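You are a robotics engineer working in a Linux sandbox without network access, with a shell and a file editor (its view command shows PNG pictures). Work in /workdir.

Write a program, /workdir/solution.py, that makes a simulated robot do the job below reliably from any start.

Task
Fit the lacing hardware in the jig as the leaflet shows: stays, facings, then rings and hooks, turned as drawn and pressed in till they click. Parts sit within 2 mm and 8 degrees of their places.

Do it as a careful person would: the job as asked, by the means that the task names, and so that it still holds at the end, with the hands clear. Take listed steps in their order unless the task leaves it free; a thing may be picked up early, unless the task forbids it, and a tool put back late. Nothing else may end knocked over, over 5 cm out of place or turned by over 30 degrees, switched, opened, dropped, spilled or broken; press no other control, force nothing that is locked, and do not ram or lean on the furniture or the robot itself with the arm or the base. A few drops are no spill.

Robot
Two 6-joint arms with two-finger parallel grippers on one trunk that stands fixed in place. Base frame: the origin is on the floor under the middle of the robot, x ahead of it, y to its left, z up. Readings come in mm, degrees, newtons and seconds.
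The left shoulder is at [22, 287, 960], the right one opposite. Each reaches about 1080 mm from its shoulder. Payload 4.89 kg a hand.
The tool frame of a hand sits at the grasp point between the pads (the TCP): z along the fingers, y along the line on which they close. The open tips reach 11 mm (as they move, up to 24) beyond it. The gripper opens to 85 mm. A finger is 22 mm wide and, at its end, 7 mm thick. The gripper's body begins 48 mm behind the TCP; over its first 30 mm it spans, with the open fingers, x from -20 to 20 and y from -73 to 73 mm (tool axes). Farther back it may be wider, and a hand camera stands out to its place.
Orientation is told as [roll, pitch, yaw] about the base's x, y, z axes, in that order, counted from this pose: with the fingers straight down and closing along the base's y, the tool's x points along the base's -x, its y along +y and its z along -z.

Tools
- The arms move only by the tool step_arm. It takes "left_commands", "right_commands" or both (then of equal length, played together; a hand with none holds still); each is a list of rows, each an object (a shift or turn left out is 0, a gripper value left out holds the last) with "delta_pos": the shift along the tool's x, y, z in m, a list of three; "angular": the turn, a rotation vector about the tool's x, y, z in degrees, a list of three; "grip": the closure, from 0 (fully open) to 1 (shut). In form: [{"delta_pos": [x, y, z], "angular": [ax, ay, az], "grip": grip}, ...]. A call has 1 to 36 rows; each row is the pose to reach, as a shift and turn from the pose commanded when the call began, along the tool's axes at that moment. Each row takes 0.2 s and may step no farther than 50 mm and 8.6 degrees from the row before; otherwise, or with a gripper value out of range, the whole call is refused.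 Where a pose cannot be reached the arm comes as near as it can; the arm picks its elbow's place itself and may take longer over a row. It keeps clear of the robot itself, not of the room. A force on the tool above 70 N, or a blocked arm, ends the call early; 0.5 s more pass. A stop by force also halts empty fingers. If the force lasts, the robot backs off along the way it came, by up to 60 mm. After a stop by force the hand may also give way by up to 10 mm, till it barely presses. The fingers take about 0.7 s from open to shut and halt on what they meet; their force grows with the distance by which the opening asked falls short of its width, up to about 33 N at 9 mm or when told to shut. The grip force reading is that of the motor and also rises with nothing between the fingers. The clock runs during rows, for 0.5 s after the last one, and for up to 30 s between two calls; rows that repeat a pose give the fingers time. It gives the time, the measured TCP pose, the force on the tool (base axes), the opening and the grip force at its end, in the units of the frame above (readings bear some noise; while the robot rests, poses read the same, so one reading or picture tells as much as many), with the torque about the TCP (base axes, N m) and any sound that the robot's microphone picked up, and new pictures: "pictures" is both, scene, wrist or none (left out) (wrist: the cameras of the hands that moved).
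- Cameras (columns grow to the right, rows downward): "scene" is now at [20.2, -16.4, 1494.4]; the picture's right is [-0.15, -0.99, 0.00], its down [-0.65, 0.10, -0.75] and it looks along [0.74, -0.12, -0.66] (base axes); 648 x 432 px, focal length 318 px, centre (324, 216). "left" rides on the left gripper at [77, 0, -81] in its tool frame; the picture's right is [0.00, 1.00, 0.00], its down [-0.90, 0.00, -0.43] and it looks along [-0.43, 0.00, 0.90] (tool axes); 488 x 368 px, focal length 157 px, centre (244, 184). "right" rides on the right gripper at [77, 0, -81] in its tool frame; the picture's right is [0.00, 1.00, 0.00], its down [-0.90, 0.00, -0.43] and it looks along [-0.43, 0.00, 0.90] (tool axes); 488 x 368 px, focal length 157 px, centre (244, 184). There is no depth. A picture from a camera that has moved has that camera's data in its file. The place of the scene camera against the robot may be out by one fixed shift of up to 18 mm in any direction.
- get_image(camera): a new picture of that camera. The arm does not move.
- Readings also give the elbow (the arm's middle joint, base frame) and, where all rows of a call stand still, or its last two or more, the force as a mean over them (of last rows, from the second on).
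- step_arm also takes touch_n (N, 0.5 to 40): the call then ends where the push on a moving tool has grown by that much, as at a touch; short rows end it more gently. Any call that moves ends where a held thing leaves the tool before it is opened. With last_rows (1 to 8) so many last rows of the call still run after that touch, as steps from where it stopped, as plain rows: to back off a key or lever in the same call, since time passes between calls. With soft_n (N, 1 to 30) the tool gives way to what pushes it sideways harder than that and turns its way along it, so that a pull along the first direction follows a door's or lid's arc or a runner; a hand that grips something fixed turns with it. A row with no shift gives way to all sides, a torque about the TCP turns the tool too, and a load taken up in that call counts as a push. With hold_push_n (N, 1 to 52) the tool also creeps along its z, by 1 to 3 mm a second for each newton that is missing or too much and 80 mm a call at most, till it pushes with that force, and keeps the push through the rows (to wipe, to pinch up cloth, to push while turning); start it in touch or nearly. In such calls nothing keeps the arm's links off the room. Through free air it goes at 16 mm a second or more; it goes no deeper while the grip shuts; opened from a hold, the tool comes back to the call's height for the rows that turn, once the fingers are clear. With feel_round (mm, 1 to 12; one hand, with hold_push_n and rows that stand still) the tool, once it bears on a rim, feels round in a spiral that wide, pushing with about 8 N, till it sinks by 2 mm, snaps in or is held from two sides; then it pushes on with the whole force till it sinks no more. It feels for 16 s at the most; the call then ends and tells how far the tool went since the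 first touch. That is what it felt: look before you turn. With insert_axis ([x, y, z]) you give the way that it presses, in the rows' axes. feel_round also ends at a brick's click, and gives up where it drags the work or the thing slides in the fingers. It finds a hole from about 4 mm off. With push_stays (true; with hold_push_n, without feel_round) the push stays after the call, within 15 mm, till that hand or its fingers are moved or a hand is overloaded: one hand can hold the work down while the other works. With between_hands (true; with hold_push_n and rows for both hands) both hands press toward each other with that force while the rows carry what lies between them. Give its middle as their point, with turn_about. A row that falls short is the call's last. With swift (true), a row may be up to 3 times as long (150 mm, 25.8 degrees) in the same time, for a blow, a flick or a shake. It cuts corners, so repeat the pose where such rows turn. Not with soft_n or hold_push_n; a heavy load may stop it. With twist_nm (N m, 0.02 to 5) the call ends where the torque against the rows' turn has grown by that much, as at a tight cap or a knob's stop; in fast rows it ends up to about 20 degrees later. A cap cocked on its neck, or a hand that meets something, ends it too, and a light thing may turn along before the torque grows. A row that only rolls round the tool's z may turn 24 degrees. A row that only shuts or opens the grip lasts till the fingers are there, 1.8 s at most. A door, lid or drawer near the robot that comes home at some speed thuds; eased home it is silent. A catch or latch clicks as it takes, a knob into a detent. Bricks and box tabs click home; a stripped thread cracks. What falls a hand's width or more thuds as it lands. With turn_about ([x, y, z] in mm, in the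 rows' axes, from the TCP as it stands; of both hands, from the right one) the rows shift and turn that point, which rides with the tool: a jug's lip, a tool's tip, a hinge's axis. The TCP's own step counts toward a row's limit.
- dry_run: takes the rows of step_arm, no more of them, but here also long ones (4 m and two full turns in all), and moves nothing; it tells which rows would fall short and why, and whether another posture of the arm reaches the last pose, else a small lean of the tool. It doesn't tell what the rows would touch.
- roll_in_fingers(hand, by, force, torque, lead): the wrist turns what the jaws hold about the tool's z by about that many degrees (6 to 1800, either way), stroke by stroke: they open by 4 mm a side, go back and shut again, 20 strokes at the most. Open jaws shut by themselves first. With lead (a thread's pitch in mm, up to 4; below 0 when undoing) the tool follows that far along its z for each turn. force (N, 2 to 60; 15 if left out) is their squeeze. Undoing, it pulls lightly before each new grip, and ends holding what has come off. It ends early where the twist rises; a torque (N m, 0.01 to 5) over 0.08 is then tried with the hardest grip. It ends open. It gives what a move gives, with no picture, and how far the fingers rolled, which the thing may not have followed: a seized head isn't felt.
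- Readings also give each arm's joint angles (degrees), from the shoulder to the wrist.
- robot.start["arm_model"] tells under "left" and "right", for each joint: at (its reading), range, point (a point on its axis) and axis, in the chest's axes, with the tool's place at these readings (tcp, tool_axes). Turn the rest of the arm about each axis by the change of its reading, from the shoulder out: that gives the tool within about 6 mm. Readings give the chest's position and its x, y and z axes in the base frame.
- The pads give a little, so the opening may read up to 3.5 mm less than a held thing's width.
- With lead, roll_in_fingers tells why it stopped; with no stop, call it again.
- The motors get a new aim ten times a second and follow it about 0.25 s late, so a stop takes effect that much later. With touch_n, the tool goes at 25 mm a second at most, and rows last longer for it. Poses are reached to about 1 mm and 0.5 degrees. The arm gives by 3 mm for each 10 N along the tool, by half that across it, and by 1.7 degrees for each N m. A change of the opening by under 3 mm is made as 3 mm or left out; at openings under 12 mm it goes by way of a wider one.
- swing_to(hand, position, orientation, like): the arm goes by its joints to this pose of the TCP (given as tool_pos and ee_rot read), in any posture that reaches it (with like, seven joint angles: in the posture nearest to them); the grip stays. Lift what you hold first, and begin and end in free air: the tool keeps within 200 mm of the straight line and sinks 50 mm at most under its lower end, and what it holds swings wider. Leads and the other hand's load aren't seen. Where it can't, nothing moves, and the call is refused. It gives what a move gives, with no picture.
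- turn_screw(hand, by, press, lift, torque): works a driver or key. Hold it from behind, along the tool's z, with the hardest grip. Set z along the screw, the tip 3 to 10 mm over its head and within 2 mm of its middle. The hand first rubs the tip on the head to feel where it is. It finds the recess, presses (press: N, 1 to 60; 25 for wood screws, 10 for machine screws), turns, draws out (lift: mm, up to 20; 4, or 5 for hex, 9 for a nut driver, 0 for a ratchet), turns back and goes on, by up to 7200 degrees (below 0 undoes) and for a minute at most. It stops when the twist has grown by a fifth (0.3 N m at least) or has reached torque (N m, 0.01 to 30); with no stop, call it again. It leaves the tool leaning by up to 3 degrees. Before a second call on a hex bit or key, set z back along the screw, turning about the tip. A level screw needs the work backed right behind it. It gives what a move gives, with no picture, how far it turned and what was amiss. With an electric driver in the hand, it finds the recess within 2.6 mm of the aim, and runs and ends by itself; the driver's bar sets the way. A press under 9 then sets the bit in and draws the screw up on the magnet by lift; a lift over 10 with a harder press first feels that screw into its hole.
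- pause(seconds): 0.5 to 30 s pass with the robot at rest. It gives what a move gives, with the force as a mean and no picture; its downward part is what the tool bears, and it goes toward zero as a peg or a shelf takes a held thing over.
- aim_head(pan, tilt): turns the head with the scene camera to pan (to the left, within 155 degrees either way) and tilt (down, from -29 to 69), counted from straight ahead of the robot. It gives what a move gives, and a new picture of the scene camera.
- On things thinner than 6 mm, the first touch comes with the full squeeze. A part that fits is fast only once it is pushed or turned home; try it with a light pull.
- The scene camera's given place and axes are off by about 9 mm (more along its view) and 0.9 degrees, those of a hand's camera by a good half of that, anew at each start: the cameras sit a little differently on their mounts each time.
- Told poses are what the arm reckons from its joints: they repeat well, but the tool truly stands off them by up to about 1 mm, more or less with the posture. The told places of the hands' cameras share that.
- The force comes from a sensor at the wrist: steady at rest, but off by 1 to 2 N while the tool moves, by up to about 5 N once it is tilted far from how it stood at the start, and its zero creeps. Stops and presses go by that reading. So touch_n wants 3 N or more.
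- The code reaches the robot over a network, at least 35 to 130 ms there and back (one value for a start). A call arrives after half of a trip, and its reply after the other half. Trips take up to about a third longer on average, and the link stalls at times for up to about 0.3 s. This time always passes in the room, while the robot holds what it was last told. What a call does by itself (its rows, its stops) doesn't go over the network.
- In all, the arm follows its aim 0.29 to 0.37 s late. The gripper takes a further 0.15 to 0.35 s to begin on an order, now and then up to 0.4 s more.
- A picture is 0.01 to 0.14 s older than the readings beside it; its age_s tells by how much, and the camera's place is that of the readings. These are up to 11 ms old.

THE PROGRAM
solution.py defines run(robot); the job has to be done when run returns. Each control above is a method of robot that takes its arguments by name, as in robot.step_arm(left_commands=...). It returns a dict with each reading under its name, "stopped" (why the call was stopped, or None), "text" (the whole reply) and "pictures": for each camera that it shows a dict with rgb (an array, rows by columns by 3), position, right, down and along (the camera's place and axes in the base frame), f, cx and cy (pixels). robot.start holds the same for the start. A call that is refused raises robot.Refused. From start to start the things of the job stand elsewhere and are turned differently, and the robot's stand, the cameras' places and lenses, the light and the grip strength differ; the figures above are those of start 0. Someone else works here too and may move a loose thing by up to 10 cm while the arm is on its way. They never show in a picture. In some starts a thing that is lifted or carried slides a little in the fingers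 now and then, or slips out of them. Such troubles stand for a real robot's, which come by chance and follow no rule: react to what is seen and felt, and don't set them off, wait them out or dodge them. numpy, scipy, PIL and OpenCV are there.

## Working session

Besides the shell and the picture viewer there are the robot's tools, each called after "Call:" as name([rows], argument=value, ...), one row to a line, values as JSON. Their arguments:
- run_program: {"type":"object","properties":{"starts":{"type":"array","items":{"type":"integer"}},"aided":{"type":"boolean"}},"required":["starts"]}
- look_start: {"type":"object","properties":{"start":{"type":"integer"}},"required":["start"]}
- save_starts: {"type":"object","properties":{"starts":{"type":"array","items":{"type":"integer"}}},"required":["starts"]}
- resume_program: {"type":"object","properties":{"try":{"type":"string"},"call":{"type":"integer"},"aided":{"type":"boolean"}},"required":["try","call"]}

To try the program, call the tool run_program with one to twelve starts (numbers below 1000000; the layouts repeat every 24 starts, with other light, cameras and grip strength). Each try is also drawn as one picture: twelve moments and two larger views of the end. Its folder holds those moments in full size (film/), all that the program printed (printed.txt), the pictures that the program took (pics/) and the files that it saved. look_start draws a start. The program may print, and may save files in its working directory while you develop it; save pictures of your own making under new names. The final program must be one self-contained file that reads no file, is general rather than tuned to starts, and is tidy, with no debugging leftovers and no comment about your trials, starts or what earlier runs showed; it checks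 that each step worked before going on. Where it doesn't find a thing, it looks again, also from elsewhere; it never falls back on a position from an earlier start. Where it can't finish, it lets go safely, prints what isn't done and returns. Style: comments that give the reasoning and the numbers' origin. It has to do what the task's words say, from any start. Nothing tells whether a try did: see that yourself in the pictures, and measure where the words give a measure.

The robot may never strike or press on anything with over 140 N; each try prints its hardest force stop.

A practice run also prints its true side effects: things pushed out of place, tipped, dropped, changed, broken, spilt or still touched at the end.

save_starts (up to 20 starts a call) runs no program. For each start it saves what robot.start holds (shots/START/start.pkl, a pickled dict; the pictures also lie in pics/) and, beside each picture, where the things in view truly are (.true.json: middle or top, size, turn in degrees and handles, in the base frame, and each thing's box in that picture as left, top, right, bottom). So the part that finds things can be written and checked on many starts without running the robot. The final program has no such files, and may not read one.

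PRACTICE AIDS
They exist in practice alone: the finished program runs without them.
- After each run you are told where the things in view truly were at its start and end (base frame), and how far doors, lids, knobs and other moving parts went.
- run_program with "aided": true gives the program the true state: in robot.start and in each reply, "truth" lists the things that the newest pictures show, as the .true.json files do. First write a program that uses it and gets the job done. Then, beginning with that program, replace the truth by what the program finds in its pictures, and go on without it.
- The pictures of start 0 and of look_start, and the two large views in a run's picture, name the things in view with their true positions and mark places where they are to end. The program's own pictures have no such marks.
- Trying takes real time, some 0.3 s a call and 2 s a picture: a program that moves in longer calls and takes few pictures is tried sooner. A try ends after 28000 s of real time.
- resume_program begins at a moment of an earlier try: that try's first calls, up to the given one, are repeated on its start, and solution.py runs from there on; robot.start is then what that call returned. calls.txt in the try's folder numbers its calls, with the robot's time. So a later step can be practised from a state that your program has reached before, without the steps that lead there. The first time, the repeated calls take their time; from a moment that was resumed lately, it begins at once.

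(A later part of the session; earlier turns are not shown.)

```bash
cd /workdir && cat src/b_hand.py src/c_parts.py
```

```text
# ------------------------------------------------------------------ moving and looking

FREE = 25  # gap in transit: more than the tallest loose part (21 mm) can take up
BERTH = 8  # gap to what is no part of the job: more than the arm's model is out


class Hand:
    """One arm. Its methods take and give poses in the board frame."""

    def __init__(self, job, name):
        self.job, self.name = job, name
        self.mirror = np.array([1, 1 if name == "left" else -1, 1])
        self.board = rigid()  # the board in the base frame, as this arm reckons it
        self.mount = CAMERA
        self.aim = self.reading  # rows count from the commanded pose
        self.opening = 85

    def read(self, what):
        return self.job.reply[f"{self.name}_{what}"]

    @property
    def reading(self):
        roll, pitch, yaw = self.read("ee_rot")
        return shift(self.read("tool_pos")) @ turn(Z * yaw) @ turn(Y * pitch) @ turn(X * roll) @ DOWN

    @property
    def pose(self):
        return inv(self.board) @ self.aim

    @property
    def measured(self):
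        return inv(self.board) @ self.reading

    def outward(self, point):
        """The compass angle from this arm's shoulder to a point."""
        way = point - carry(inv(self.board), SHOULDER * self.mirror)
        return np.degrees(np.arctan2(way[1], way[0]))

    def reaches(self, poses, slack=0):
        """Keeps off the stretched elbow (817 mm), the straight wrist and the joints' stops."""
        stretch, bend, swing, roll = posture(self.mirror, self.board @ poses)
        return ((stretch < 803 + slack) & (stretch > 250) & (bend > -50) & (bend < 255)
                & (abs(swing - 90) < 65 + slack) & (abs(roll) < 168 + slack / 3))

    def spare(self, poses, balls, margin=FREE, solids=SOLIDS, berth=BERTH):
        """By how much balls on the tool, and the arm, miss solids beyond a margin and other work beyond a berth."""
        arm = carry(inv(self.board), arm_balls(self.mirror, self.board @ poses))
        centres = np.concatenate([carry(poses, balls[:, :3]), arm], -2)
        gaps = np.minimum(box_gap(centres, solids) - margin, other_work_gap(centres) - berth)
        return (gaps - np.r_[balls[:, 3], [65] * arm.shape[-2]]).min(-1)

    def line(self, start, end, stride=45):
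        """Poses from start (left out) to end, no farther apart than a row may step."""
        start, end = self.board @ start, self.board @ end
        way, turning = end[:3, 3] - start[:3, 3], turn_of(inv(start) @ end)
        roll, last_roll = posture(self.mirror, np.array([start, end]))[3]
        count = int(max(norm(way) / stride, norm(turning) / 8)) + 1
        while True:
            part = np.arange(1, count + 1)[:, None] / count
            if norm(turning) < 30 and abs(last_roll - roll) < 90:
                poses = shift(part * way) @ start @ turn(part * turning)
            else:  # the last joint cannot wrap round, so a wide turn follows its angle
                along = unit(start[:3, 2] * (1 - part) + end[:3, 2] * part)
                poses = rolled_pose(self.mirror, start[:3, 3] + part * way, along,
                                    roll + part[:, 0] * (last_roll - roll))
            steps = inv(np.concatenate([[start], poses[:-1]])) @ poses
            if norm(turn_of(steps), axis=1).max() < 8.4:
                return list(inv(self.board) @ poses)
            count += 1

    def play(self, poses, again=True, **options):
        """Runs through poses; tells whether the call was ended early by a touch."""
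        feeling = "touch_n" in options or "hold_push_n" in options
        for start in range(0, len(poses), 36):
            aims = self.board @ np.array(poses[start:start + 36])
            rows = [{"delta_pos": list(step[:3, 3] / 1000), "angular": list(turn_of(step)),
                     "grip": 1 - self.opening / 85} for step in inv(self.aim) @ aims]
            last = start + 36 >= len(poses)
            given = {key: value for key, value in options.items() if last or key != "pictures"}
            try:
                self.job.reply = self.job.robot.step_arm(**{self.name + "_commands": rows}, **given)
            except self.job.robot.Refused as refusal:
                raise Trouble(f"the {self.name} arm refused a move: {refusal}") from None
            self.job.listen()
            stopped = self.job.reply["stopped"] or ""
            if stopped or "hold_push_n" in options:
                self.aim = self.reading
                if "left the tool" in stopped:
                    raise Trouble(f"something slipped out of the {self.name} hand")
                if not feeling:
                    raise Trouble(f"the {self.name} arm was stopped: {stopped}")
                self.aim[:3, :3] = aims[norm(aims[:, :3, 3] - self.aim[:3, 3], axis=1).argmin(), :3, :3]
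                return True
            self.aim = aims[-1]
            miss = inv(self.aim) @ self.reading
            far, load = norm(miss[:3, 3]), norm(self.read("force"))
            if far < 4 + .3 * load and norm(turn_of(miss)) < 2.5:  # the arm gives by 0.3 mm a newton
                # The arm lands within 0.5 mm of its aim, by chance. A share of each
                # miss keeps our record of the aim from drifting, without chasing that.
                if load < 4 and not (feeling and far > 1.5):
                    self.aim = self.aim @ twist(.3 * np.r_[turn_of(miss), miss[:3, 3]])
                continue
            self.aim = self.reading
            if not again or far > 25:  # from farther off, the straight way may not be clear
                raise Trouble(f"the {self.name} arm fell short of a pose")
            self.play(self.line(self.pose, inv(self.board) @ aims[-1]), False, **given)
        return False

    def move(self, *stations, stride=45, rest=0, **options):
        """Straight lines through the stations; rest rows let the arm settle."""
        poses = [self.pose]
        for station in stations:
            poses += self.line(poses[-1], station, stride)
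        return self.play(poses[1:] + poses[-1:] * rest, **options)

    def lifted(self, stations, load):
        """The way through some stations with each pose lifted just enough to keep clear, or None."""
        balls, margin, solids, stride = hand_balls(self.opening, True), FREE, SOLIDS, 35
        if load is not None:  # what may slip is carried slowly, and only just over the parts that we know
            balls = np.vstack([balls, np.c_[load, np.ones(len(load))]])
            margin, solids, stride = 9, [*self.job.solids, *(part.box for part in self.job.parts)], 15
        poses = [self.pose]
        for station in stations:
            poses += self.line(poses[-1], station, stride)
        poses, rows = np.array(poses), np.arange(len(poses))
        slope = 8 * np.maximum(abs(rows - rows[:, None]) - 1, 0)  # rise a row early: the arm cuts corners
        # From a start that is too near other work or at the end of its reach, the arm has three rows to recover.
        berth = np.minimum(self.spare(poses[0], balls, 0, [], 0) + 5 * rows[:, None], BERTH)
        for step in range(9):
            lack = -self.spare(poses, balls, margin, solids, berth)
            if lack.max() < 1:
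                return poses if self.reaches(poses, 12 + 9 * (rows < 3)).all() else None
            lift = np.where(lack > 0, lack + 2 * step ** 2, 0)  # to get over a wall takes more than the lack
            poses = shift(Z * (lift - slope).max(1)[:, None]) @ poses
        return None

    def travel(self, end, load=None, **options):
        """Goes to a pose by a clear way; load is some points of a held thing, in the tool frame.

        Where the straight way fails, or would swing a load high, the hand rolls with its fingers pointing
        down. Far out they must lean outward for that, or the hand must come nearer to the shoulder.
        """
        self.job.make_way_for(self)
        ends = self.board @ np.array([self.pose, end])
        out = unit((ends[:, :3, 3] - SHOULDER * self.mirror) * (1, 1, 0))
        roll, ways = posture(self.mirror, ends)[3], []
        for lean, back in ((None, 0), (0, 0), (.5, 0), (1, 0), (.5, 120), (0, 250)):
            via = [] if lean is None else inv(self.board) @ rolled_pose(
                self.mirror, ends[:, :3, 3] - back * out, unit(lean * out - Z), roll)
            poses = self.lifted([*via, end], load)
            if poses is not None:
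                ways.append((poses[:, 2, 3].max() + len(poses) / 2 + back, poses))
            if ways and load is None:
                break
        if not ways:
            raise Trouble(f"the {self.name} arm finds no clear way")
        poses = min(ways, key=first)[1]
        self.move(poses[0], *poses, end, **options)

    def creep(self, end, touch=4):
        """A slow move that ends at a touch, slowest toward its end. It also lands more truly than a fast one."""
        back, left = self.pose[:3, 3] - end[:3, 3], [0, 0]
        while left[-1] < norm(back):
            left.append(left[-1] + np.clip(left[-1] / 3, .5, 2))
        return self.play([shift(unit(back) * far) @ end for far in left[-2::-1]], touch_n=touch)

    def press(self, force, rows=2, **options):
        """Presses down with a force: plumb while it feels round, else along the fingers."""
        if options:
            options["insert_axis"] = list(-self.pose[2, :3])
        self.play([self.pose] * rows, hold_push_n=force, **options)

    def gap_to(self, pose):
        return norm(self.measured[:3, 3] - pose[:3, 3])

    def grip(self, width, **options):
        """Opens or shuts the fingers where they are; gives the opening that they reach."""
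        self.opening = width
        self.play([self.pose], **options)
        return self.read("width")

    def pinch(self):
        """Takes hold of a small part; gives the opening.

        The full squeeze twists it into a steady hold while it still lies on the ground. Then the grip eases to
        4 mm less than the part (15 N), for under the full 33 N a part that slides shoots across the bench.
        """
        return self.grip(max(self.grip(0) - 4, 0))

    def holds_something(self):
        return self.read("width") > self.opening + 1.2

    def view(self):
        """The picture that came with the last reply."""
        return View(self.job.reply["pictures"][self.name], self.measured @ self.mount, self.measured)

    def look(self, pose=None):
        if pose is None:
            self.play([self.pose], pictures="wrist")
        else:
            self.travel(pose, rest=2, pictures="wrist")
        return self.view()

    def lookouts(self, target, distance, spots):
        """Free poses from which the camera has the target in sight at one of the spots."""
        out = self.outward(target)
        leans = [(0, 0)] + [(lean, side) for lean in (18, 35) for side in (0, -55, 55, -110, 110)] + [(50, 0)]
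        tools = np.array([turn(-lean * heading(out + side + 90)) @ turn(Z * (out + spin)) @ DOWN
                          for lean, side in leans for spin in (0, -45, 45, -90, 90, -135, 135)])
        cameras = tools @ self.mount
        rays = carry(rigid(cameras[:, :3, :3]), unit(np.array(spots, float)))
        reach = distance * np.array([1, 1.2, 1.45, 1.75, 2.2])[:, None, None, None]
        eyes = target - reach * rays
        poses = (shift(eyes - cameras[:, None, :3, 3]) @ tools[:, None]).reshape(-1, 4, 4)
        eyes = eyes.reshape(-1, 3)
        good = self.reaches(poses) & (angle(eyes - target, Z) < 56)
        poses, eyes = poses[good], eyes[good]
        sight = target + unit(eyes - target)[:, None] * np.arange(4, 64, 4)[:, None]
        good = (self.spare(poses, hand_balls(self.opening, True)) > 0) & (box_gap(sight, SOLIDS).min(1) > 2)
        return poses[good], eyes[good]

    def effort(self, poses):
        """About how many rows it takes to get to each pose."""
        roll = posture(self.mirror, self.board @ poses)[3] - posture(self.mirror, self.aim)[3]
        turning = np.hypot(roll, angle(poses[..., :3, 2], self.pose[:3, 2]))
        return np.maximum(turning / 8, norm(poses[..., :3, 3] - self.pose[:3, 3], axis=-1) / 45)

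    def overhead(self, target, distance, points):
        """The handiest pose for a picture straight down on a target that shows some points, and its cost."""
        poses, eyes = self.lookouts(target, distance, [(0, -.45, 1)])
        local = carry(inv(poses @ self.mount), points)
        aside, down = np.moveaxis(local[..., :2] / local[..., 2:], -1, 0)
        hidden = (abs(aside) > 1.45) | (down < -1.1) | (down > .07)
        costs = angle(eyes - target, Z) + norm(eyes - target, axis=1) / 3 + self.effort(poses) + 60 * hidden.mean(1)
        return (costs.min(), poses[costs.argmin()]) if len(poses) else (np.inf, None)

    def look_at(self, target, distance, others=()):
        """A close picture of a point, from as far as may be from the other views' sides."""
        spots = grid((-.8, -.4, 0, .4, .8), (-.6, -.25), [1])
        poses, eyes = self.lookouts(target, distance, spots)
        if not len(poses):
            raise Trouble(f"the {self.name} camera cannot get near")
        apart = np.min([angle(eyes - target, view.eye - target) for view in others]
                       or [60 - angle(eyes - target, Z)], 0)
        worth = np.minimum(apart, 60) - 45 * norm(eyes - target, axis=1) / distance - 1.2 * self.effort(poses)
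        return self.look(poses[worth.argmax()])

    def calibrate(self, target):
        """Finds the board and the camera's true seat, from holes seen with the wrist turned about."""
        holes = np.vstack([TRAY_HOLES, jig_holes(-1, JIG_FLOOR), jig_holes(1, JIG_FLOOR)])
        out, views, self.mount = self.outward(target), [], CAMERA
        for lean, spin, distance in ((10, 0, 220), (10, 0, 140), (45, 0, 100), (20, 45, 130), (35, 80, 110),
                                     (0, 80, 140), (0, -80, 140), (35, -80, 110)):
            poses, eyes = self.lookouts(target, distance, [(0, -.45, 1)])
            if not len(poses):
                raise Trouble(f"the {self.name} camera cannot get above the board")
            wish = turn(-lean * heading(out + 90)) @ turn(Z * (out + spin)) @ DOWN
            view = self.look(poses[(norm(turn_of(inv(wish) @ poses), axis=1)
                                    + norm(eyes - target, axis=1) / 5).argmin()])
            if not views:  # the head camera leaves the board 40 mm in doubt, more than a hole's pitch
                move = match_board(view, 60, np.arange(-6, 7, 2))[1]
                self.board, view.pose = self.board @ move, inv(move) @ view.pose
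            line_up(view, holes)
            views.append((view, self.reading))
            for reach in (6, 3):
                counts = self.fit_mount(views, holes, reach)
        if np.median(counts) < 5:  # a true fit explains 7 to 20 holes in most pictures, a false one only the first two
            raise Trouble(f"the {self.name} camera's pictures do not agree with the board")

    def fit_mount(self, views, holes, reach):
        """Fits board and mount to the holes that views show; gives how many in each agree to within a pixel."""
        def misses(x):
            for view, tool in views:
                view.pose = inv(board @ twist(x[:6])) @ tool @ CAMERA @ twist(x[6:])
            return [view.pixels(holes[k]) - pixels for (view, _), (k, pixels) in zip(views, found)]

        # The board lies level; the camera sits within about 6 mm and 0.6 degrees of its told place.
        doubt = np.array([.05, .05, 5, 30, 30, 10, .6, .6, .6, 6, 6, 6])
        board = shift(self.board[:3, 3]) @ turn(Z * turn_of(self.board)[2])
        found = [find_holes(view, holes, reach) for view, _ in views]
        x = np.zeros(12)
        for scale in (2, .3):
            x = least_squares(lambda x: np.r_[np.vstack(misses(x)).ravel(), .2 * x / doubt], x,
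                              loss="soft_l1", f_scale=scale).x
        self.board, self.mount = board @ twist(x[:6]), CAMERA @ twist(x[6:])
        return [(norm(miss, axis=1) < 1).sum() for miss in misses(x)]


# ------------------------------------------------------------------ rings and hooks
# Part frame: origin where the pin leaves the plate, z up when fitted, y toward the loop
# or the hook's back wall. The shapes were fitted to close pictures of the parts.

PIN = 9


def lump(half_width, y0, y1, z0, z1, radii, x=0):
    """Surface points and normals of a box with edges rounded by radii along x, y, z."""
    low, high, radii = np.array([x - half_width, y0, z0]), np.array([x + half_width, y1, z1]), np.array(radii)
    points = np.stack(np.meshgrid(*(np.linspace(a, b, int((b - a) / .25) + 2) for a, b in zip(low, high))), -1)
    points = points[((points == low) | (points == high)).any(-1)]
    core = np.clip(points, low + radii, high - radii)
    out = unit((points - core) / radii)
    return np.hstack([core + radii * out, unit(out / radii)])


def plate(half_width, nose, back):
    return [lump(half_width, nose, back, 0, 2.4, (4, 4, .2)), lump(half_width, nose + 4, back, 0, 2.4, (.4, .4, .4)),
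            lump(1.6, -1.6, 1.6, -PIN, 0, (1.6, 1.6, 4)), lump(1.6, -1.6, 1.6, -5, .5, (1.6, 1.6, .2))]


def hook(half_width, tongue, top):
    return plate(half_width, -8.1, 8.4) + [
        lump(tongue, 6, 8.4, 1, top, (.6, .6, .6)),  # back wall
        lump(tongue, -5, 8.4, top - 2.4, top, (.6, .6, .6)),  # tongue
        lump(2.9, -6.3, -.5, 1.2, 3.6, (2.9, 2.9, 1.2))]  # dome


def ring():
    bow = [(x, y, y) for x, y, _ in heading(np.linspace(0, 180, 36)) * 7.5 + 11.65 * Y]
    return plate(5.7, -8, 8.2) + [
        lump(5.5, 3.3, 9.6, 1, 7.4, (2, 2, 2)),  # barrel
        lump(4.7, -7.1, 2.3, 0, 4.7, (4.7, 4.7, 2.35))] + [  # dome, then the loop's wire
        lump(1, a - 1, b + 1, 3.1, 5.1, (1, 1, 1), x) for x, a, b in bow + [(-7.5, 7.3, 11.65), (7.5, 7.3, 11.65)]]


def strokes(image, spread, floor):
    """An image's edges as complex numbers of twice their angle, so that light on dark
    counts like dark on light. Their strength is taken against that of the edges nearby."""
    slope = cv2.Sobel(image, -1, 1, 0, scale=1 / 8) + 1j * cv2.Sobel(image, -1, 0, 1, scale=1 / 8)
    twice = (slope ** 2).sum(2)
    strength = np.sqrt(abs(twice))
    return twice / (strength + 1e-6) / (cv2.GaussianBlur(strength, (0, 0), spread) + floor)


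def pairs(field):
    return np.stack([field.real, field.imag], -1).astype(np.float32)


def yellow(rgb):
    return (rgb[..., 1] - rgb[..., 2]) / (rgb[..., 1] + 5)


def facing(along):
    """Frames whose z runs along the given directions."""
    right = unit(np.cross(along, (.01, .02, 1)))
    return np.stack([right, np.cross(unit(along), right), unit(along)], -1)


class Patch:
    """A piece of a view, redrawn on the x-y plane of a frame, and its edges."""

    CELL, HALF = .5, 80  # mm a pixel, and pixels from the middle to the border

    def __init__(self, view, frame, neighbours=(), half=(HALF, HALF), cell=CELL):
        self.camera, self.cell, half = rigid(frame[:3, :3], view.eye), cell, np.array(half, int)
        origin = carry(inv(self.camera), frame[:3, 3])
        self.distance, self.centre = origin[2], half - origin[:2] / cell
        points = carry(frame, plane(*(np.arange(-n, n + 1) * cell for n in half), 0).swapaxes(0, 1))
        self.rgb = cv2.remap(view.rgb.astype(np.float32), view.pixels(points).astype(np.float32), None,
                             cv2.INTER_CUBIC, borderMode=cv2.BORDER_REPLICATE).clip(0, 255)
        light = np.log(cv2.GaussianBlur(self.rgb, (0, 0), .6) + 12)
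        grey = light.mean(2, keepdims=True)
        # Colour weighs three times: shadows have none, so it tells a part from its shadow.
        edges = strokes(np.dstack([grey, 1.5 * (light - grey)]), 3, .03)
        taken = np.zeros(edges.shape, np.uint8)  # edges that a known neighbour accounts for
        for other in neighbours:
            u, v = np.rint(self.pixels(carry(other.pose, other.shape.points))).clip(0, 2 * half).astype(int).T
            taken[v, u] = 1
        self.edges = pairs(edges * view.shows(points, 1, anywhere=True) * (1 - cv2.dilate(taken, None)))

    def pixels(self, points):
        local = (points - self.camera[:3, 3]) @ self.camera[:3, :3]
        return self.centre + local[..., :2] / local[..., 2:] * self.distance / self.cell


def close_up(view, point, neighbours=()):
    """What a camera aimed straight at a point would see round it."""
    return Patch(view, rigid(facing(point - view.eye), point), neighbours)


class Shape:
    """A kind of part: its surface, and its outlines from all sides."""

    SIDES, SPINS = 300, 30  # both about 12 degrees apart

    def __init__(self, name, lumps, sure, grips):
        self.name, self.sure, self.grips, cloud = name, sure, grips, np.vstack(lumps)
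        cloud = cloud[np.unique(np.rint(cloud[:, :3] / .25), axis=0, return_index=True)[1]]
        self.points, self.normals = cloud[:, :3].astype(np.float32), cloud[:, 3:].astype(np.float32)
        self.low, self.high = self.points.min(0), self.points.max(0)
        self.sparse = self.points[np.unique(np.rint(self.points / 1.3), axis=0, return_index=True)[1]]
        self.middle = (self.low + self.high) / 2
        self.half = int(norm(self.points - self.middle, axis=1).max()) + 2
        k = np.arange(self.SIDES) + .5  # a Fibonacci spiral spreads the sides evenly
        up = 1 - 2 * k / self.SIDES
        self.sides = facing(heading(137.508 * k) * np.sqrt(1 - up ** 2)[:, None] + up[:, None] * Z)
        self.outlines = None

    def draw(self, seen, distance):
        """Edges and depths of the part at a pose in a camera's frame, and where that drawing is centred."""
        # Each point fills its whole cell, which would fatten the part by 0.2 mm all round.
        points, normals = carry(seen, self.points - .2 * self.normals), self.normals @ seen[:3, :3].T
        order = np.flatnonzero(dot(points, normals) < .2 * distance)
        order = order[np.argsort(-points[order, 2])]
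        points, middle, half = points[order], carry(seen, self.middle), 2 * self.half + 4
        corner = np.rint(middle[:2] / middle[2] * distance / Patch.CELL) - half
        u, v = (np.rint(points[:, :2] / points[:, 2:] * distance / Patch.CELL) - corner).clip(0, 2 * half).astype(int).T
        image = np.zeros((2 * half + 1, 2 * half + 1, 4), np.float32)
        image[v, u] = np.c_[normals[order], points[:, 2]]
        solid = image[..., 3:] > 0
        depth = np.where(solid, image[..., 3:], middle[2] + 25).astype(np.float32)
        soft = cv2.GaussianBlur(np.dstack([.5 * image[..., :3], solid, depth / 25]).astype(np.float32), (0, 0), .8)
        return strokes(soft, 3, .12), cv2.erode(depth, np.ones((5, 5))), corner, solid[..., 0]

    def edges(self, pose, patch, count=300):
        """Points of the part that make edges in a patch, and the strokes that they should meet there."""
        seen = inv(patch.camera) @ pose
        field, depth, corner, _ = self.draw(seen, patch.distance)
        v, u = np.nonzero(abs(field) > .55)
        v, u = v[::len(v) // count + 1], u[::len(u) // count + 1]
        rays = np.c_[(np.c_[u, v] + corner) * Patch.CELL / patch.distance, np.ones(len(u))]
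        weight = np.sqrt((abs(field) > .55).sum()) / len(u)
        return carry(inv(seen), rays * depth[v, u][:, None]), pairs(field[v, u]) * weight

    def colour(self, pose, patches):
        """How yellow the part is at a pose, and how bright against what is round it in the view that glints least."""
        inside = carry(pose, self.sparse[self.sparse[:, 2] > 0] * .8)
        seen = [lookup(patch.rgb, patch.pixels(inside)) for patch in patches]
        return (np.mean([np.median(yellow(rgb)) for rgb in seen]),
                min(np.percentile(rgb.mean(1), 75) / np.percentile(patch.rgb.mean(2), 75)
                    for rgb, patch in zip(seen, patches)))

    def coarse(self, field):
        return cv2.GaussianBlur(field, (0, 0), 1.4)[::2, ::2]

    def guesses(self, patches, point, reach, count):
        """Poses within reach (mm) of a point whose outlines best meet the edges in all patches."""
        if self.outlines is None:
            drawn = [self.draw(shift(Z * 80) @ rigid(side.T) @ shift(-self.middle), 80)[0] for side in self.sides]
            self.outlines = unit(np.array([self.coarse(pairs(field))[2:-2, 2:-2].ravel() for field in drawn]))
        spins = np.arange(self.SPINS) * 360 / self.SPINS
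        turns = (turn(spins[:, None] * Z)[:, None, :3, :3] @ self.sides.swapaxes(1, 2)).reshape(-1, 3, 3)
        steps = np.arange(-reach, reach + .1, 1.25)
        places = point + grid(steps, steps, steps)
        places = places[norm(places - point, axis=1) <= reach]
        tables, size, half = [], 2 * self.half + 1, self.half + reach
        for patch in patches:
            # Spin the picture instead of the outlines; one product then tries all sides at all shifts.
            table = np.empty((self.SPINS, self.SIDES, (2 * reach + 1) ** 2), np.float32)
            for k, spin in enumerate(spins):
                warp = cv2.getRotationMatrix2D((Patch.HALF,) * 2, spin, 1)
                warp[:, 2] += 2 * half - Patch.HALF
                field = self.coarse(cv2.warpAffine(patch.edges, warp, (4 * half + 1,) * 2))
                field = pairs((field @ (1, 1j)) * np.exp(-2j * np.radians(spin)))
                windows = np.lib.stride_tricks.sliding_window_view(field, (size, size, 2))
                table[k] = self.outlines @ windows.reshape(-1, size * size * 2).T
            seen = patch.camera[:3, :3].T @ turns
            side = cKDTree(self.sides[:, :, 2]).query(seen[:, 2])[1]
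            rest = seen @ self.sides[side]
            spin = np.rint(np.arctan2(rest[:, 1, 0], rest[:, 0, 0]) / 2 / np.pi * self.SPINS).astype(int) % self.SPINS
            spot = (patch.pixels(places) - Patch.HALF) @ (1, 1j) * Patch.CELL * np.exp(-1j * np.radians(spins))[:, None]
            u, v = np.moveaxis(np.rint(pairs(spot)).clip(-reach, reach).astype(int) + reach, -1, 0)
            tables.append((table[spin, side], spin, v * (2 * reach + 1) + u))
        hopeful = np.argsort(-sum(table.max(1) for table, _, _ in tables))[:1200]
        scores = sum(np.take_along_axis(table[hopeful], spot[spin[hopeful]], 1) for table, spin, spot in tables)
        poses = (rigid(turns[hopeful], places[scores.argmax(1)]) @ shift(-self.middle))[np.argsort(-scores.max(1))]
        kept = []
        while len(poses) and len(kept) < count:
            kept.append(poses[0])
            poses = poses[norm(turn_of(inv(poses[0]) @ poses), axis=1) > 24]
        return kept

    def settle(self, patches, pose, shares, doubt=(4, 4, 4, .7, .7, .7)):
        """Moves a pose to where its edges meet the pictures' best; gives the score and the pose."""
        for share in shares:
            edges = [self.edges(pose, patch) for patch in patches]
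            pose = climb(lambda poses: agreement(patches, edges, poses), pose, self.middle, share * np.array(doubt))
        return agreement(patches, [self.edges(pose, patch) for patch in patches], pose[None])[0], pose


def agreement(patches, edges, poses):
    return np.mean([(lookup(patch.edges, patch.pixels(carry(poses, points))) * wanted).sum((1, 2))
                    for patch, (points, wanted) in zip(patches, edges)], 0)


def climb(score, pose, middle, doubt, rounds=6, tries=60):
    """Seeks the best pose nearby: tries some at random, and draws the next ones like the best fifth."""
    chance, mean = np.random.default_rng(0), np.zeros(6)
    for _ in range(rounds):
        steps = chance.normal(size=(tries // 2, 6)) * doubt
        steps = mean + np.vstack([steps, -steps])
        best = steps[np.argsort(-score(pose @ shift(middle) @ twist(steps) @ shift(-middle)))[:tries // 5]]
        doubt = .3 * doubt + .7 * np.sqrt(((best - mean) ** 2).mean(0))
        mean = best.mean(0)
    return pose @ shift(middle) @ twist(mean) @ shift(-middle)


# With each shape: the score that lies between those of real parts and of other busy spots, and its sure
# grips: the axis, the points that the pads touch and a cost. Flat faces hold best; on its round loop a
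# ring can flip over. The first two grips are near enough to the pin to press it in.
RING = Shape("ring", ring(), 19, [(X, [(-5.9, -.7, 1.6), (5.9, .3, 1.6)], 0),
                                  (Y, [(0, -8.3, 1.6), (0, 20.4, 4.1)], 20),
                                  (X, [(-8.7, 9.8, 4.1), (8.7, 9.8, 4.1)], 20)])
BLACK = Shape("black hook", hook(6.8, 4.7, 11.7), 17,
              [(Y, [(0, -8.3, 1.6), (0, 8.5, 1.6)], 0), (X, [(-7, 0, 1.6), (7, 4, 1.6)], 4)])
SILVER = Shape("silver hook", hook(5.7, 3.3, 9.8), 13,
               [(Y, [(0, -8.3, 1.6), (0, 8.5, 1.6)], 0), (X, [(-6, 0, 1.6), (6, 4, 1.6)], 4)])
# The leaflet: from TOE on, four rings, the black locking hook and three silver speed hooks.
ROW = [RING] * 4 + [BLACK] + [SILVER] * 3
```

```bash
cd /workdir && cat src/d_find.py src/d_strip.py src/e_plan.py
```

```text
class Part:
    def __init__(self, shape, pose):
        self.shape, self.pose = shape, pose

    @property
    def middle(self):
        return carry(self.pose, self.shape.middle)

    @property
    def points(self):
        return carry(self.pose, self.shape.sparse)

    @property
    def box(self):
        return np.array([self.points.min(0), self.points.max(0)])

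    def hole(self):
        """The hole of the tray that the part stands in, if any."""
        apart = norm(TRAY_HOLES - self.pose[:3, 3], axis=1)
        return TRAY_HOLES[apart.argmin()] if apart.min() < 2.5 and angle(self.pose[:3, 2], Z) < 12 else None

    def askew(self):
        """If the part is stuck aslant in a hole of the tray: the same part, upright."""
        apart = norm(TRAY_HOLES - carry(self.pose, -4 * Z), axis=1)
        if apart.min() < 3.5 and 10 < angle(self.pose[:3, 2], Z) < 35:
            return Part(self.shape, shift(TRAY_HOLES[apart.argmin()]) @ turn(Z * bearing(self.pose[:3, 0])))
        return None

    def rests(self):
        """A real part lies neither in other work, deep in a fixture nor high in the air. Its pin may be in a hole."""
        if box_gap(self.middle, KEEP_OUT) < 0:
            return False
        pin = carry(self.pose, -6 * Z)
        in_hole = norm((HOLES - pin)[:, :2], axis=1).min() < 3.5
        return -2.5 < box_gap(self.points[self.shape.sparse[:, 2] > (0 if in_hole else -PIN)], SOLIDS).min() < 8


HOLES = np.vstack([TRAY_HOLES] + [jig_holes(side, JIG_FLOOR) for side in (-1, 1)])


def surface(points):
    """The height of the fixtures under each point."""
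    inside = ((points[..., None, :2] > SOLIDS[:, 0, :2]) & (points[..., None, :2] < SOLIDS[:, 1, :2])).all(-1)
    return (inside * SOLIDS[:, 1, 2]).max(-1)


def clarity(view, points, border=6):
    """From 0 to 1, how well a view shows points: from near by, and from above."""
    sight = view.eye - points
    return (view.shows(points, border) * np.clip((58 - angle(sight, Z)) / 25, 0, 1)
            * np.clip((260 - norm(sight, axis=-1)) / 140, 0, 1))


def busy_map(views, holes):
    """Spots over the bench, and how much the views show edges of mixed directions there.

    The fixtures' edges are straight and shadows are soft, so this singles out small parts.
    """
    spots = plane(np.arange(-140, 240, 2.), np.arange(-500, 370, 2.), 0)
    spots[..., 2] = surface(spots) + 6
    total, weight = 0, 1e-3
    for view in views:
        light = np.log(cv2.GaussianBlur(view.rgb.astype(np.float32), (0, 0), .7) + 12)
        twice = ((cv2.Sobel(light, -1, 1, 0) + 1j * cv2.Sobel(light, -1, 0, 1)) ** 2).mean(2)
        edges = pairs(twice / (abs(twice) + .16))
        for hole in holes[find_holes(view, holes, 2)[0]]:
            rim = view.pixels(hole + HOLE_RIM * heading(np.arange(0, 360, 30)))
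            cv2.fillConvexPoly(edges, np.rint(rim).astype(np.int32), 0)
        busy = cv2.GaussianBlur(norm(edges, axis=2), (0, 0), 5) - norm(cv2.GaussianBlur(edges, (0, 0), 5), axis=2)
        clear = clarity(view, spots)
        total, weight = total + clear * view.sample(spots, busy), weight + clear
    return spots, total / weight * (weight > .15)


def best_views(views, point, count):
    """The clearest views of a point, from different sides."""
    worth, chosen = np.array([clarity(view, point, 15) for view in views]), []
    while len(chosen) < count and worth.max() > .05:
        chosen.append(views[worth.argmax()])
        worth *= [min(angle(view.eye - point, chosen[-1].eye - point) / 35, 1) for view in views]
    return chosen


def recognise(views, point, others, reach, count, known=None):
    """The part near a point, if there is one, and its score's lead over other turns of it.

    In shade a part shows faintly, so for a known part that has stayed in its place 0.7 of the usual score will do.
    """
    neighbours = [other for other in others if norm(other.middle - point) < 50]
    patches = [close_up(view, point, neighbours) for view in views]
    # Brass reads about 0.6 on this scale, wood 0.3 to 0.45, steel and the bench 0.
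    brass = np.mean([(yellow(patch.rgb[55:-55, 55:-55]) > .5).mean() for patch in patches]) > .03
    for shapes in [[RING]] * int(brass) + [[SILVER, BLACK]]:
        found = []
        for shape in shapes:
            expected = known is not None and known.shape is shape
            guesses = shape.guesses(patches, point, reach, count) + ([known.pose] if expected else [])
            fits = [shape.settle(patches, pose, [1.5]) for pose in guesses]
            fits = [shape.settle(patches, pose, [1, .5]) for _, pose in sorted(fits, key=first)[count // 2:]]
            fits = [(score, pose) for score, pose in fits if Part(shape, pose).rests()]
            if fits:
                score, pose = max(fits, key=first)
                rivals = [rival for rival, other in fits if norm(turn_of(inv(pose) @ other)) > 30]
                tint, shine = shape.colour(pose, patches)
                stayed = expected and norm(carry(pose, shape.middle) - known.middle) < 4
                if score > shape.sure * (.7 if stayed else 1) and (tint > .35 if shape is RING else tint < .18):
                    # The black hook is the larger, with more edges to score with. It must win by the
                    # more, the brighter the thing is: black shines about 0.2, silver about 0.6.
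                    handicap = .8 + shine if shape is BLACK else 1
                    found.append((score / handicap, score / max(rivals + [shape.sure]), Part(shape, pose)))
        if found:
            _, lead, part = max(found, key=first)
            hole = part.hole()
            if hole is not None:  # the hole leaves nothing open but the part's turn and a little play
                upright = shift(hole) @ turn(Z * bearing(part.pose[:3, 0]))
                part.pose = part.shape.settle(patches, upright, [1, .5], (0, 0, 2, .2, .2, 0))[1]
            return part, lead
    return None, 0


# ------------------------------------------------------------------ stays and facings
# Strip frame: origin on the top face, amid the holes, on the line of the first four.

class Strip:
    def __init__(self, kind, side):
        self.kind, self.side, self.thick = kind, side, STRIPS[kind]["thick"]
        self.name = f"{'near' if side < 0 else 'far'} {kind}"
        self.pose = shift((side * STRIPS[kind]["rack_x"], RACK_Y, RACK_TOP + self.thick))
        # The first strip's place on the rack is free for all, and within reach of both arms.
        self.relay = shift((-STRIPS["stay"]["rack_x"], RACK_Y, RACK_TOP + self.thick))
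        self.seat = shift((side * ROW_X, 0, STRIPS[kind]["seat"] + self.thick))
        self.holes = row_holes(side)
        corners = np.c_[STRIP_OUTLINE * (side, 1), np.zeros(len(STRIP_OUTLINE))]
        sides = np.roll(corners, -1, 0) - corners
        outline = [(corner + way * share, np.cross(Z, unit(way))) for corner, way in zip(corners, sides)
                   for share in np.arange(1, norm(way), 2) / norm(way)]
        rims = [(hole + 2.1 * way, way) for hole in self.holes for way in heading(np.arange(0, 360, 20))]
        self.rim, normals = np.array(outline + rims).swapaxes(0, 1)
        self.strokes = pairs((normals @ (1, 1j, 0)) ** 2) / len(normals)

    @property
    def points(self):
        return carry(self.pose, self.rim)

    def edges_at(self, y):
        """The strip's two long edges at a place along it."""
        outer, inner = STRIP_OUTLINE[8:1:-1], STRIP_OUTLINE[11:]
        return np.array([(self.side * np.interp(y, edge[:, 1], edge[:, 0]), y, 0) for edge in (inner, outer)])

    def search(self, view, guesses, reach, cell):
        """The best match of outline and holes within reach (mm) of any of the guessed poses."""
        half = np.rint(np.array([40, 110]) / cell).astype(int)
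        drawn = np.zeros((*(2 * half[::-1] + 1), 2), np.float32)
        u, v = (np.rint(self.rim[:, :2] / cell).astype(int) + half).T
        np.add.at(drawn, (v, u), self.strokes)
        drawn, margin, found = cv2.GaussianBlur(drawn, (0, 0), .7), int(reach / cell), []
        for guess in guesses:
            patch = Patch(view, guess, half=half + margin, cell=cell)
            fit = cv2.matchTemplate(patch.edges, drawn, cv2.TM_CCORR)
            v, u = np.unravel_index(fit.argmax(), fit.shape)
            pose = guess @ shift(cell * np.array([u - margin, v - margin, 0]))
            found.append((fit.max() * self.has_colour(view, pose), pose))
        return max(found, key=first)

    def has_colour(self, view, pose):
        """Red over green is about 0.35 on leather, 0.2 on wood and under 0.1 on a stay."""
        points = carry(pose, self.holes + (self.side * 7, 0, 0))
        red, green, _ = np.median(view.sample(points), 0) + 1
        return 1 - green / red > .24 if self.kind == "facing" else 1 - green / red < .14

    def settle(self, views, pose, doubt):
        """Moves a pose within its doubt to where the edges meet best; gives the score and the pose."""
        for cell, share in ((1.5, 1), (1, .5), (.5, .25), (.5, .12)):
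            patches = [Patch(view, pose, half=(55 / cell, 125 / cell), cell=cell) for view in views]
            edges = [(self.rim, self.strokes)] * len(views)
            pose = climb(lambda poses: agreement(patches, edges, poses), pose, np.zeros(3), share * np.array(doubt))
        shown = np.mean([view.shows(carry(pose, self.rim), anywhere=True) for view in views])
        return agreement(patches, edges, pose[None])[0] / max(shown, .4), pose

    def rest(self, pose):
        """Takes a seen pose. Its height is only good to 1 mm, so on the rack the rack's own is better."""
        rack = RACK_TOP + self.thick
        if abs(carry(pose, self.holes)[:, 2] - rack).max() < 2.2:
            pose = shift((*pose[:2, 3], rack)) @ turn(Z * bearing(pose[:3, 0]))
        self.pose = pose

    def fall(self, pose):
        """Takes the pose that it should have come to lie in, had it slipped from the fingers at the given one."""
        self.pose = shift(Z * (surface(carry(pose, self.rim)).max() + self.thick - pose[2, 3])) @ pose

    def seated(self):
        """An end that rides on the jig's rim is seen 0.6 mm higher still, as all heights are."""
        miss, rim = self.miss(), JIG_RIM + self.thick - self.seat[2, 3]
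        return abs(miss[:, :2]).max() < 1.3 and miss[:, 2].max() < .6 + rim / 2

    def miss(self):
        """How far the end holes lie from their places in the jig."""
        return carry(self.pose, self.holes[[0, -1]]) - carry(self.seat, self.holes[[0, -1]])


# ------------------------------------------------------------------ choosing grasps
# Costs are rough odds against success, on the scale of one for each degree by which
# a pin still leans when it is let go.

YAWS = np.arange(0, 360, 15)
SKIM = .2  # the least gap between a fingertip and what is below it


class Table:
    """Columns of equal length; indexing picks rows."""

    def __init__(self, **columns):
        self.__dict__ = columns

    def __getitem__(self, rows):
        return Table(**{name: column[rows] for name, column in vars(self).items()})

    def __len__(self):
        return len(self.cost)

    @staticmethod
    def join(tables):
        return Table(**{name: np.concatenate([vars(table)[name] for table in tables]) for name in vars(tables[0])})

    def best(self, count=None):
        return self[np.argsort(self.cost)[:count]]


def top_edges(low, high):
    corners = np.array([(low[0], low[1]), (high[0], low[1]), high[:2], (low[0], high[1]), low[:2]])
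    points = np.vstack([np.linspace(a, b, int(norm(b - a) / 2)) for a, b in zip(corners, corners[1:])])
    return np.c_[points, np.full(len(points), high[2])]


def finger_gap(tools, width, opening, solids, others):
    """How near the fingers come to walls and to other things, open or shut; below 0 if they hit."""
    boxes = finger_boxes(opening)
    boxes[:, 1, 2] += tip_reach(width) - tip_reach(opening)
    points = carry(tools, finger_sweep(width, opening))
    gap, low_end, high_end = np.full(len(tools), 9.), points.min(1) - 9, points.max(1) + 9

    def miss(near, cloud, margin):
        near = near & (gap > 0)
        cloud = cloud[box_gap(cloud, [(low_end[near].min(0), high_end[near].max(0))]) < 0] if near.any() else []
        if len(cloud):
            gap[near] = np.minimum(gap[near], box_gap(carry(inv(tools[near]), cloud), boxes).min(1) - margin)

    for low, high in solids:  # to skim a top is harmless, so only points below it count
        near = ((low_end < high) & (high_end > low)).all(1) & (low_end[:, 2] + 9 < high[2]) & (gap > 0)
        aside = box_gap(points[near, :, :2], [(low[:2], high[:2])])
        gap[near] = np.minimum(gap[near], np.where(points[near, :, 2] < high[2], aside, 9).min(1))
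        miss(near, top_edges(low, high), 0)
    for other in others:
        cloud = other.points[::3]
        miss(((low_end < cloud.max(0)) & (high_end > cloud.min(0))).all(1), cloud, .7)
    return gap


def hand_fits(hand, tools, opening, others):
    """Whether the arm reaches some poses and the way in and out, and has room there for all but the fingers."""
    solids = np.concatenate([SOLIDS] + [[other.box] for other in others])
    outside = shift(10 * Z) @ tools @ shift(-22 * Z)
    fits = hand.reaches(tools) & hand.reaches(outside, 6)
    for poses in (tools, outside):
        fits[fits] = hand.spare(poses[fits], hand_balls(opening), 5, solids) > 0
    return fits


def lowest_finger(tools, width):
    """Height of the fingers' lowest corner, for tools that close along a level line."""
    return tools[..., 2, 3] + tip_reach(width) * tools[..., 2, 2] - 11 * abs(tools[..., 2, 0])


def on_jig(part):
    return surface(part.middle) >= JIG_FLOOR


LOOSE_GRIP = 3


def grips(part, kinds):
    """Lines to close along: kind, axis, width, the two points that the pads touch, and a cost.

    The first kinds are the shape's sure grips. LOOSE_GRIP is any level line, to get a part out of a corner.
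    """
    for kind, (axis, touched, cost) in enumerate(part.shape.grips):
        if kind in kinds:
            touched = np.array(touched)
            yield kind, part.pose[:3, :3] @ axis, np.ptp(touched @ axis), carry(part.pose, touched), cost
    if LOOSE_GRIP in kinds:
        points = part.points
        for axis in heading(np.r_[np.arange(0, 180, 15), bearing(part.pose[:3, :3].T)]):
            along = points @ axis
            touched = np.array([points[along < along.min() + .6].mean(0), points[along > along.max() - .6].mean(0)])
            # A grip whose two points do not face each other twists the part as it shuts.
            # So does one that meets a point too near the ground to get hold of.
            low = np.maximum(surface(touched) + 2.2 - touched[:, 2], 0)
            cost = 12 + part.shape.grips[-1][2] + .7 * angle(touched[1] - touched[0], axis) + 8 * low.sum()
            yield LOOSE_GRIP, axis, np.ptp(along), touched + low[:, None] * Z, cost


def holds(hand, part, others, kinds):
    """The free grasps of a part."""
    tables, grounds = [], [FACING_TOP] * int(on_jig(part))
    for kind, axis, width, touched, cost in grips(part, kinds):
        if abs(axis[2]) > .65:
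            continue
        down = unit(axis * axis[2] - Z)
        frame = rigid(np.stack([np.cross(axis, down), axis, down], 1), touched.mean(0))
        pitch, flip, aside = grid(np.arange(-60, 61, 15 if kind == LOOSE_GRIP else 7.5), (0, 180), np.linspace(-8.4, 8.4, 7)).T
        tools = (frame @ turn(pitch[:, None] * Y) @ turn(flip[:, None] * Z)
                 @ shift(aside[:, None] * X - tip_reach(width) * Z))
        # The plates are thin, so besides some set depths come those at which the tips just skim what is below.
        lowest = carry(tools, finger_sweep(width, width + 8))[..., 2].min(1)
        skims = [(lowest - ground - SKIM) / -tools[:, 2, 2] for ground in set(surface(touched)) | set(grounds)]
        depths = np.array(skims + [np.full(len(tools), depth) for depth in (1.6, 2.6, 4.2, 7.5)])
        tools = (tools @ shift(depths[..., None] * Z))[depths < 11]
        local = carry(inv(tools), touched)
        cover = np.minimum(11 - abs(local[..., 0]), tip_reach(width) - local[..., 2]).min(1)
        same = np.ones(len(tools))
        table = Table(tool=tools, width=width * same, kind=kind * same,
                      cost=cost + hand.job.whim() + 25 / np.maximum(cover, .1) + .1 * angle(tools[:, :3, 2], -Z))
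        table = table[(cover > .7) & (lowest_finger(tools, width) > 0)]
        # Where the part is wider than the grip, as a ring is at its loop, the pads must stay clear of it.
        wider = part.points[abs((part.points - touched.mean(0)) @ axis) > width / 2 + .6]
        if len(wider):
            x, _, z = np.moveaxis(carry(inv(table.tool), wider), -1, 0)
            table = table[np.maximum(abs(x) - 11, z - tip_reach(width)).min(1) > 1]
        table = table[hand_fits(hand, table.tool, width + 8, others)]
        for play in (8, 4.5) if len(table) else ():
            gap = finger_gap(table.tool, width, width + play, hand.job.solids, others)
            tables.append(table[gap > .5])
            tables[-1].opening = tables[-1].width + play
            tables[-1].cost += 12 / gap[gap > .5] + 40 / play
    if not tables:
        return []
    grasps = Table.join(tables)
    for failed in hand.job.failures:  # after a miss, try something else
        grasps.cost += 25 * ((norm(grasps.tool[:, :3, 3] - failed[:3, 3], axis=1) < 12)
                             & (abs(grasps.tool[:, :3, 1] @ failed[:3, 1]) > .95))
    return grasps


def fittings(hand, part, others, seat):
    """The grasps from above of a standing part that also suit a seat in the jig, the best first."""
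    tables = []
    for kind in (0, 1):
        grasps = holds(hand, part, others, [kind])
        if not len(grasps):
            continue
        width = grasps.width[0]
        grasps.goal = seat @ inv(part.pose) @ grasps.tool
        grasps.lean = angle(grasps.goal[:, :3, 2], -Z)
        grasps.cost += grasps.lean + abs(carry(inv(grasps.goal), seat[:3, 3])[:, 0])
        grasps = grasps[(grasps.lean < 35) & (lowest_finger(grasps.goal, width) > seat[2, 3] - .3)]
        grasps = grasps[hand_fits(hand, grasps.goal, 36, others)]
        if len(grasps):
            tables.append(grasps[finger_gap(grasps.goal, width, width + 5, [], others) > .3])
    return Table.join(tables).best() if tables else []


def plan_fitting(hand, part, others, seat):
    grasps = fittings(hand, part, others, seat)
    return grasps[0] if len(grasps) else None


def stand_costs(hands, seat, fitted):
    """For each hole of the tray and each of YAWS: how much dearer than at best it is to fit a part from there."""
    stands = shift(TRAY_HOLES)[:, None, None] @ turn(YAWS[:, None, None] * Z) @ inv(seat.pose)
    costs = np.full((len(TRAY_HOLES), len(YAWS)), 200.)
    for hand in hands:
        grasps = fittings(hand, seat, fitted, seat.pose)
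        if len(grasps):
            grasps = grasps[:150]
            costs = np.minimum(costs, np.where(hand.reaches(stands @ grasps.tool, -4), grasps.cost, 200).min(2))
    costs = np.max([np.roll(costs, step, 1) for step in (-1, 0, 1)], 0)  # a part turns a little as it drops in
    return np.minimum(costs - costs.min(), 50)


def plan_move(hand, part, others, kinds, place_costs):
    """The best grasp and place on the tray to bring a part nearer to standing in a hole, or None.

    A grasp can only turn a part about the line that it closes along. If that brings the pin within
    50 degrees of plumb it is aimed at a hole; else the part is laid down, to be grasped anew.
    """
    grasps, free = holds(hand, part, others, kinds), np.flatnonzero(np.isfinite(place_costs[:, 0]))
    if not len(grasps) or not len(free):
        return None
    # First the hand's pitch at the tray, with the hole at the origin.
    pitches = np.arange(-80, 81, 5)
    ways = grasps.best(1200)
    ways = ways[np.repeat(np.arange(len(ways)), len(pitches))]
    ways.pitch = np.resize(pitches, len(ways))
    tools = turn(ways.pitch[:, None] * Y) @ DOWN
    poses = tools @ inv(ways.tool) @ part.pose
    ways.lean = angle(poses[:, :3, 2], Z)
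    head = part.shape.sparse[part.shape.sparse[:, 2] > 0][::8]
    tip = carry(poses, (1.2 - PIN) * Z) - 1.2 * Z
    fingers = lowest_finger(tools, ways.width)
    body = (poses[:, 2, :3] @ head.T).min(1) + poses[:, 2, 3]
    ways.sink = np.minimum(fingers, body) - tip[:, 2]  # how deep the pin may go
    ways.aimed = (ways.lean < 50) & (ways.sink > 2.2)
    drop = np.maximum(np.minimum(body, tip[:, 2]) - fingers, 0)
    # A part that is let go with its pin above the level by more than 7 degrees falls on its back.
    laying = 75 + 2 * drop + .3 * np.maximum(ways.lean - 60, 0) + 1.2 * np.maximum(ways.lean - 97, 0)
    ways.cost += .05 * abs(ways.pitch) + np.where(ways.aimed, ways.lean + 40 / np.maximum(ways.sink, 1), laying)
    spot = np.where(ways.aimed[:, None], tip, carry(poses, part.shape.middle))
    spot[:, 2] = np.minimum(np.minimum(fingers, body), np.where(ways.aimed, np.inf, tip[:, 2]))
    ways.goal = shift(-spot) @ tools
    # Then the hole and the side that the hand comes from, for the best way at each pitch.
    ways = Table.join([ways[ways.pitch == pitch].best(1) for pitch in pitches])
    ways.cost += hand.job.whim(len(ways))
    hole, yaw = grid(free, YAWS).T
    count = len(ways)
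    ways = ways[np.repeat(np.arange(count), len(hole))]
    ways.hole = np.tile(hole, count).astype(int)
    ways.goal = shift(TRAY_HOLES[ways.hole]) @ turn(np.tile(yaw, count)[:, None] * Z) @ ways.goal
    ways.pose = ways.goal @ inv(ways.tool) @ part.pose
    rolls = posture(hand.mirror, hand.board @ np.stack([ways.tool, ways.goal]))[3]
    yaw = np.rint(bearing(ways.pose[:, :3, 0]) / 15).astype(int) % len(YAWS)
    borders = (abs(TRAY_HOLES[:, :2] - TRAY_HOLES[:, :2].mean(0)) > 40).sum(1)[ways.hole]
    # A part that is laid down may roll, and is best grasped again if its top faces the free side, the robot's.
    ways.cost += .02 * abs(rolls[0] - rolls[1]) + np.where(
        ways.aimed, place_costs[ways.hole, yaw] + (1 + ways.lean / 12) * borders,
        .2 * place_costs[ways.hole].min(1) + 6 * borders + 4 * ways.pose[:, 0, 2])
    ways = ways.best()
    for start in range(0, len(ways), 800):
        some = ways[start:start + 800]
        some = some[hand_fits(hand, some.goal, 36, others)]
        for k in range(len(some)):
            way = some[k]
            if (box_gap(carry(way.pose, part.shape.sparse), [other.box for other in others]).min() > 8
                    and finger_gap(way.goal[None], way.width, way.width + 7, [], others)[0] > 3):
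                return way
    return None


def plan_push(hand, part, others):
    """For a part that no grasp gets: the stroke of the shut fingers that shoves it to the most room, or None."""
    points, tips = part.points, finger_sweep(0, 0)
    tips = tips[tips[:, 2] > tip_reach(0) - 6]
    walls = [box for box in hand.job.solids if box[1, 2] > points[:, 2].min() + 2] + [other.box for other in others]
    compass, spin, lean, side, aside = grid(YAWS, range(0, 360, 90), (0, 20, 40), range(0, 360, 90), (0, -8, 8)).T
    ways = heading(compass)
    tools = turn(lean[:, None] * heading(side)) @ turn((compass + spin)[:, None] * Z) @ DOWN @ shift(-Z * tip_reach(0))
    behind = dot(carry(tools, tips), ways[:, None]).max(1) - (ways @ (points - part.middle).T).min(1) + 2
    tools = shift(part.middle - behind[:, None] * ways + aside[:, None] * np.cross(Z, ways)) @ tools
    passed = np.hstack([carry(shift(far * ways) @ tools, tips) for far in (0, 9, 18)])
    rise = (surface(passed) - passed[..., 2]).max(1) + .7
    tools = shift(rise[:, None] * Z) @ tools
    overlap = points[:, 2].max() - passed[..., 2].min(1) - rise
    moved = points[::6] + np.array([6, 16])[:, None, None, None] * ways[:, None]
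    room = np.minimum(box_gap(moved, walls), moved[..., 0] - BENCH_EDGE - 12).min(-1).clip(None, 10).sum(0)
    cost = lean / 3 + abs(aside) + 60 / np.maximum(overlap, .1) - 3 * room + hand.job.whim(len(tools))
    ways = Table(tool=tools, goal=shift(18 * ways) @ tools, cost=cost)[overlap > 2]
    ways = ways[hand_fits(hand, ways.tool, 0, others) & hand_fits(hand, ways.goal, 0, others)]
    if len(ways):
        ways = ways[(finger_gap(ways.tool, 0, 0, hand.job.solids, others + [part]) > .3)
                    & (finger_gap(ways.goal, 0, 0, hand.job.solids, hand.job.fitted) > .3)]
    for failed in hand.job.failures:
        ways.cost += 25 * (norm(ways.tool[:, :3, 3] - failed[:3, 3], axis=1) < 8)
    return ways.best()[0] if len(ways) else None


def plan_strip(hand, strip, others):
    """The best grasp across a strip, with the pose to lay it down in: its seat, or else the rack; or None.

    In the jig the fingers must come between the two rims. They hold best toward TOE, where the strip
    hardly tapers, and the camera should look along it. The tips go 3.8 mm deep if they can: with less
    than 3 they tend to press the strip out, and with more the jig's floor stops them too early.
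    """
    tables = []
    for y in np.arange(-76, 81, 12):
        ends = np.array([strip.edges_at(y + step) for step in (-11, 11)])
        along, width = ends[1].mean(0) - ends[0].mean(0), norm(ends[0, 0] - ends[0, 1])
        pitch, flip, depth, way = grid(np.arange(-35, 36, 5), (0, 180), (3.8, 2.9, 2.3, 1.8), range(3)).T
        # The rack has room under the strip, so there the hand may lean a little to reach farther.
        rack, lean = way > 0, 7 * (way == 2)
        tools = turn(Z * (bearing(along) + flip)[:, None]) @ turn(pitch[:, None] * Y) @ DOWN
        tools = shift(-Z * (lowest_finger(tools, width) + depth + width / 2 * np.radians(lean))[:, None]
                      - tip_reach(width) * tools[:, :3, 2] * (1, 1, 0)) @ tools
        tools = shift(ends.mean((0, 1))) @ turn(-lean[:, None] * unit(along)) @ tools
        same, pose = np.ones(len(tools)), np.where(rack[:, None, None], strip.relay, strip.seat)
        table = Table(tool=strip.pose @ tools, goal=pose @ tools, pose=pose, width=width * same,
                      opening=(width + 10) * same,
                      cost=abs(y - 44) / 2 + pitch ** 2 / 25 + flip / 2 + 40 * (3.8 - depth) ** 2 + 120 * rack + lean)
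        table = table[norm(pose[:, :3, 3] - strip.pose[:3, 3], axis=1) > 5 * rack - 1]
        table = table[hand_fits(hand, table.tool, width + 10, []) & hand_fits(hand, table.goal, width + 10, [])]
        if len(table):
            gap = np.minimum(finger_gap(table.tool, width, width + 10, hand.job.solids, others),
                             finger_gap(shift(2.2 * Z) @ table.goal, width, width + 10, hand.job.solids, []))
            table.cost += 20 / np.maximum(gap, .1)
            tables.append(table[gap > .5])
    ways = Table.join(tables) if tables else []
    for failed in hand.job.failures if tables else ():
        ways.cost += 15 * (norm(ways.tool[:, :3, 3] - failed[:3, 3], axis=1) < 10)
    return ways.best()[0] if len(ways) else None
```

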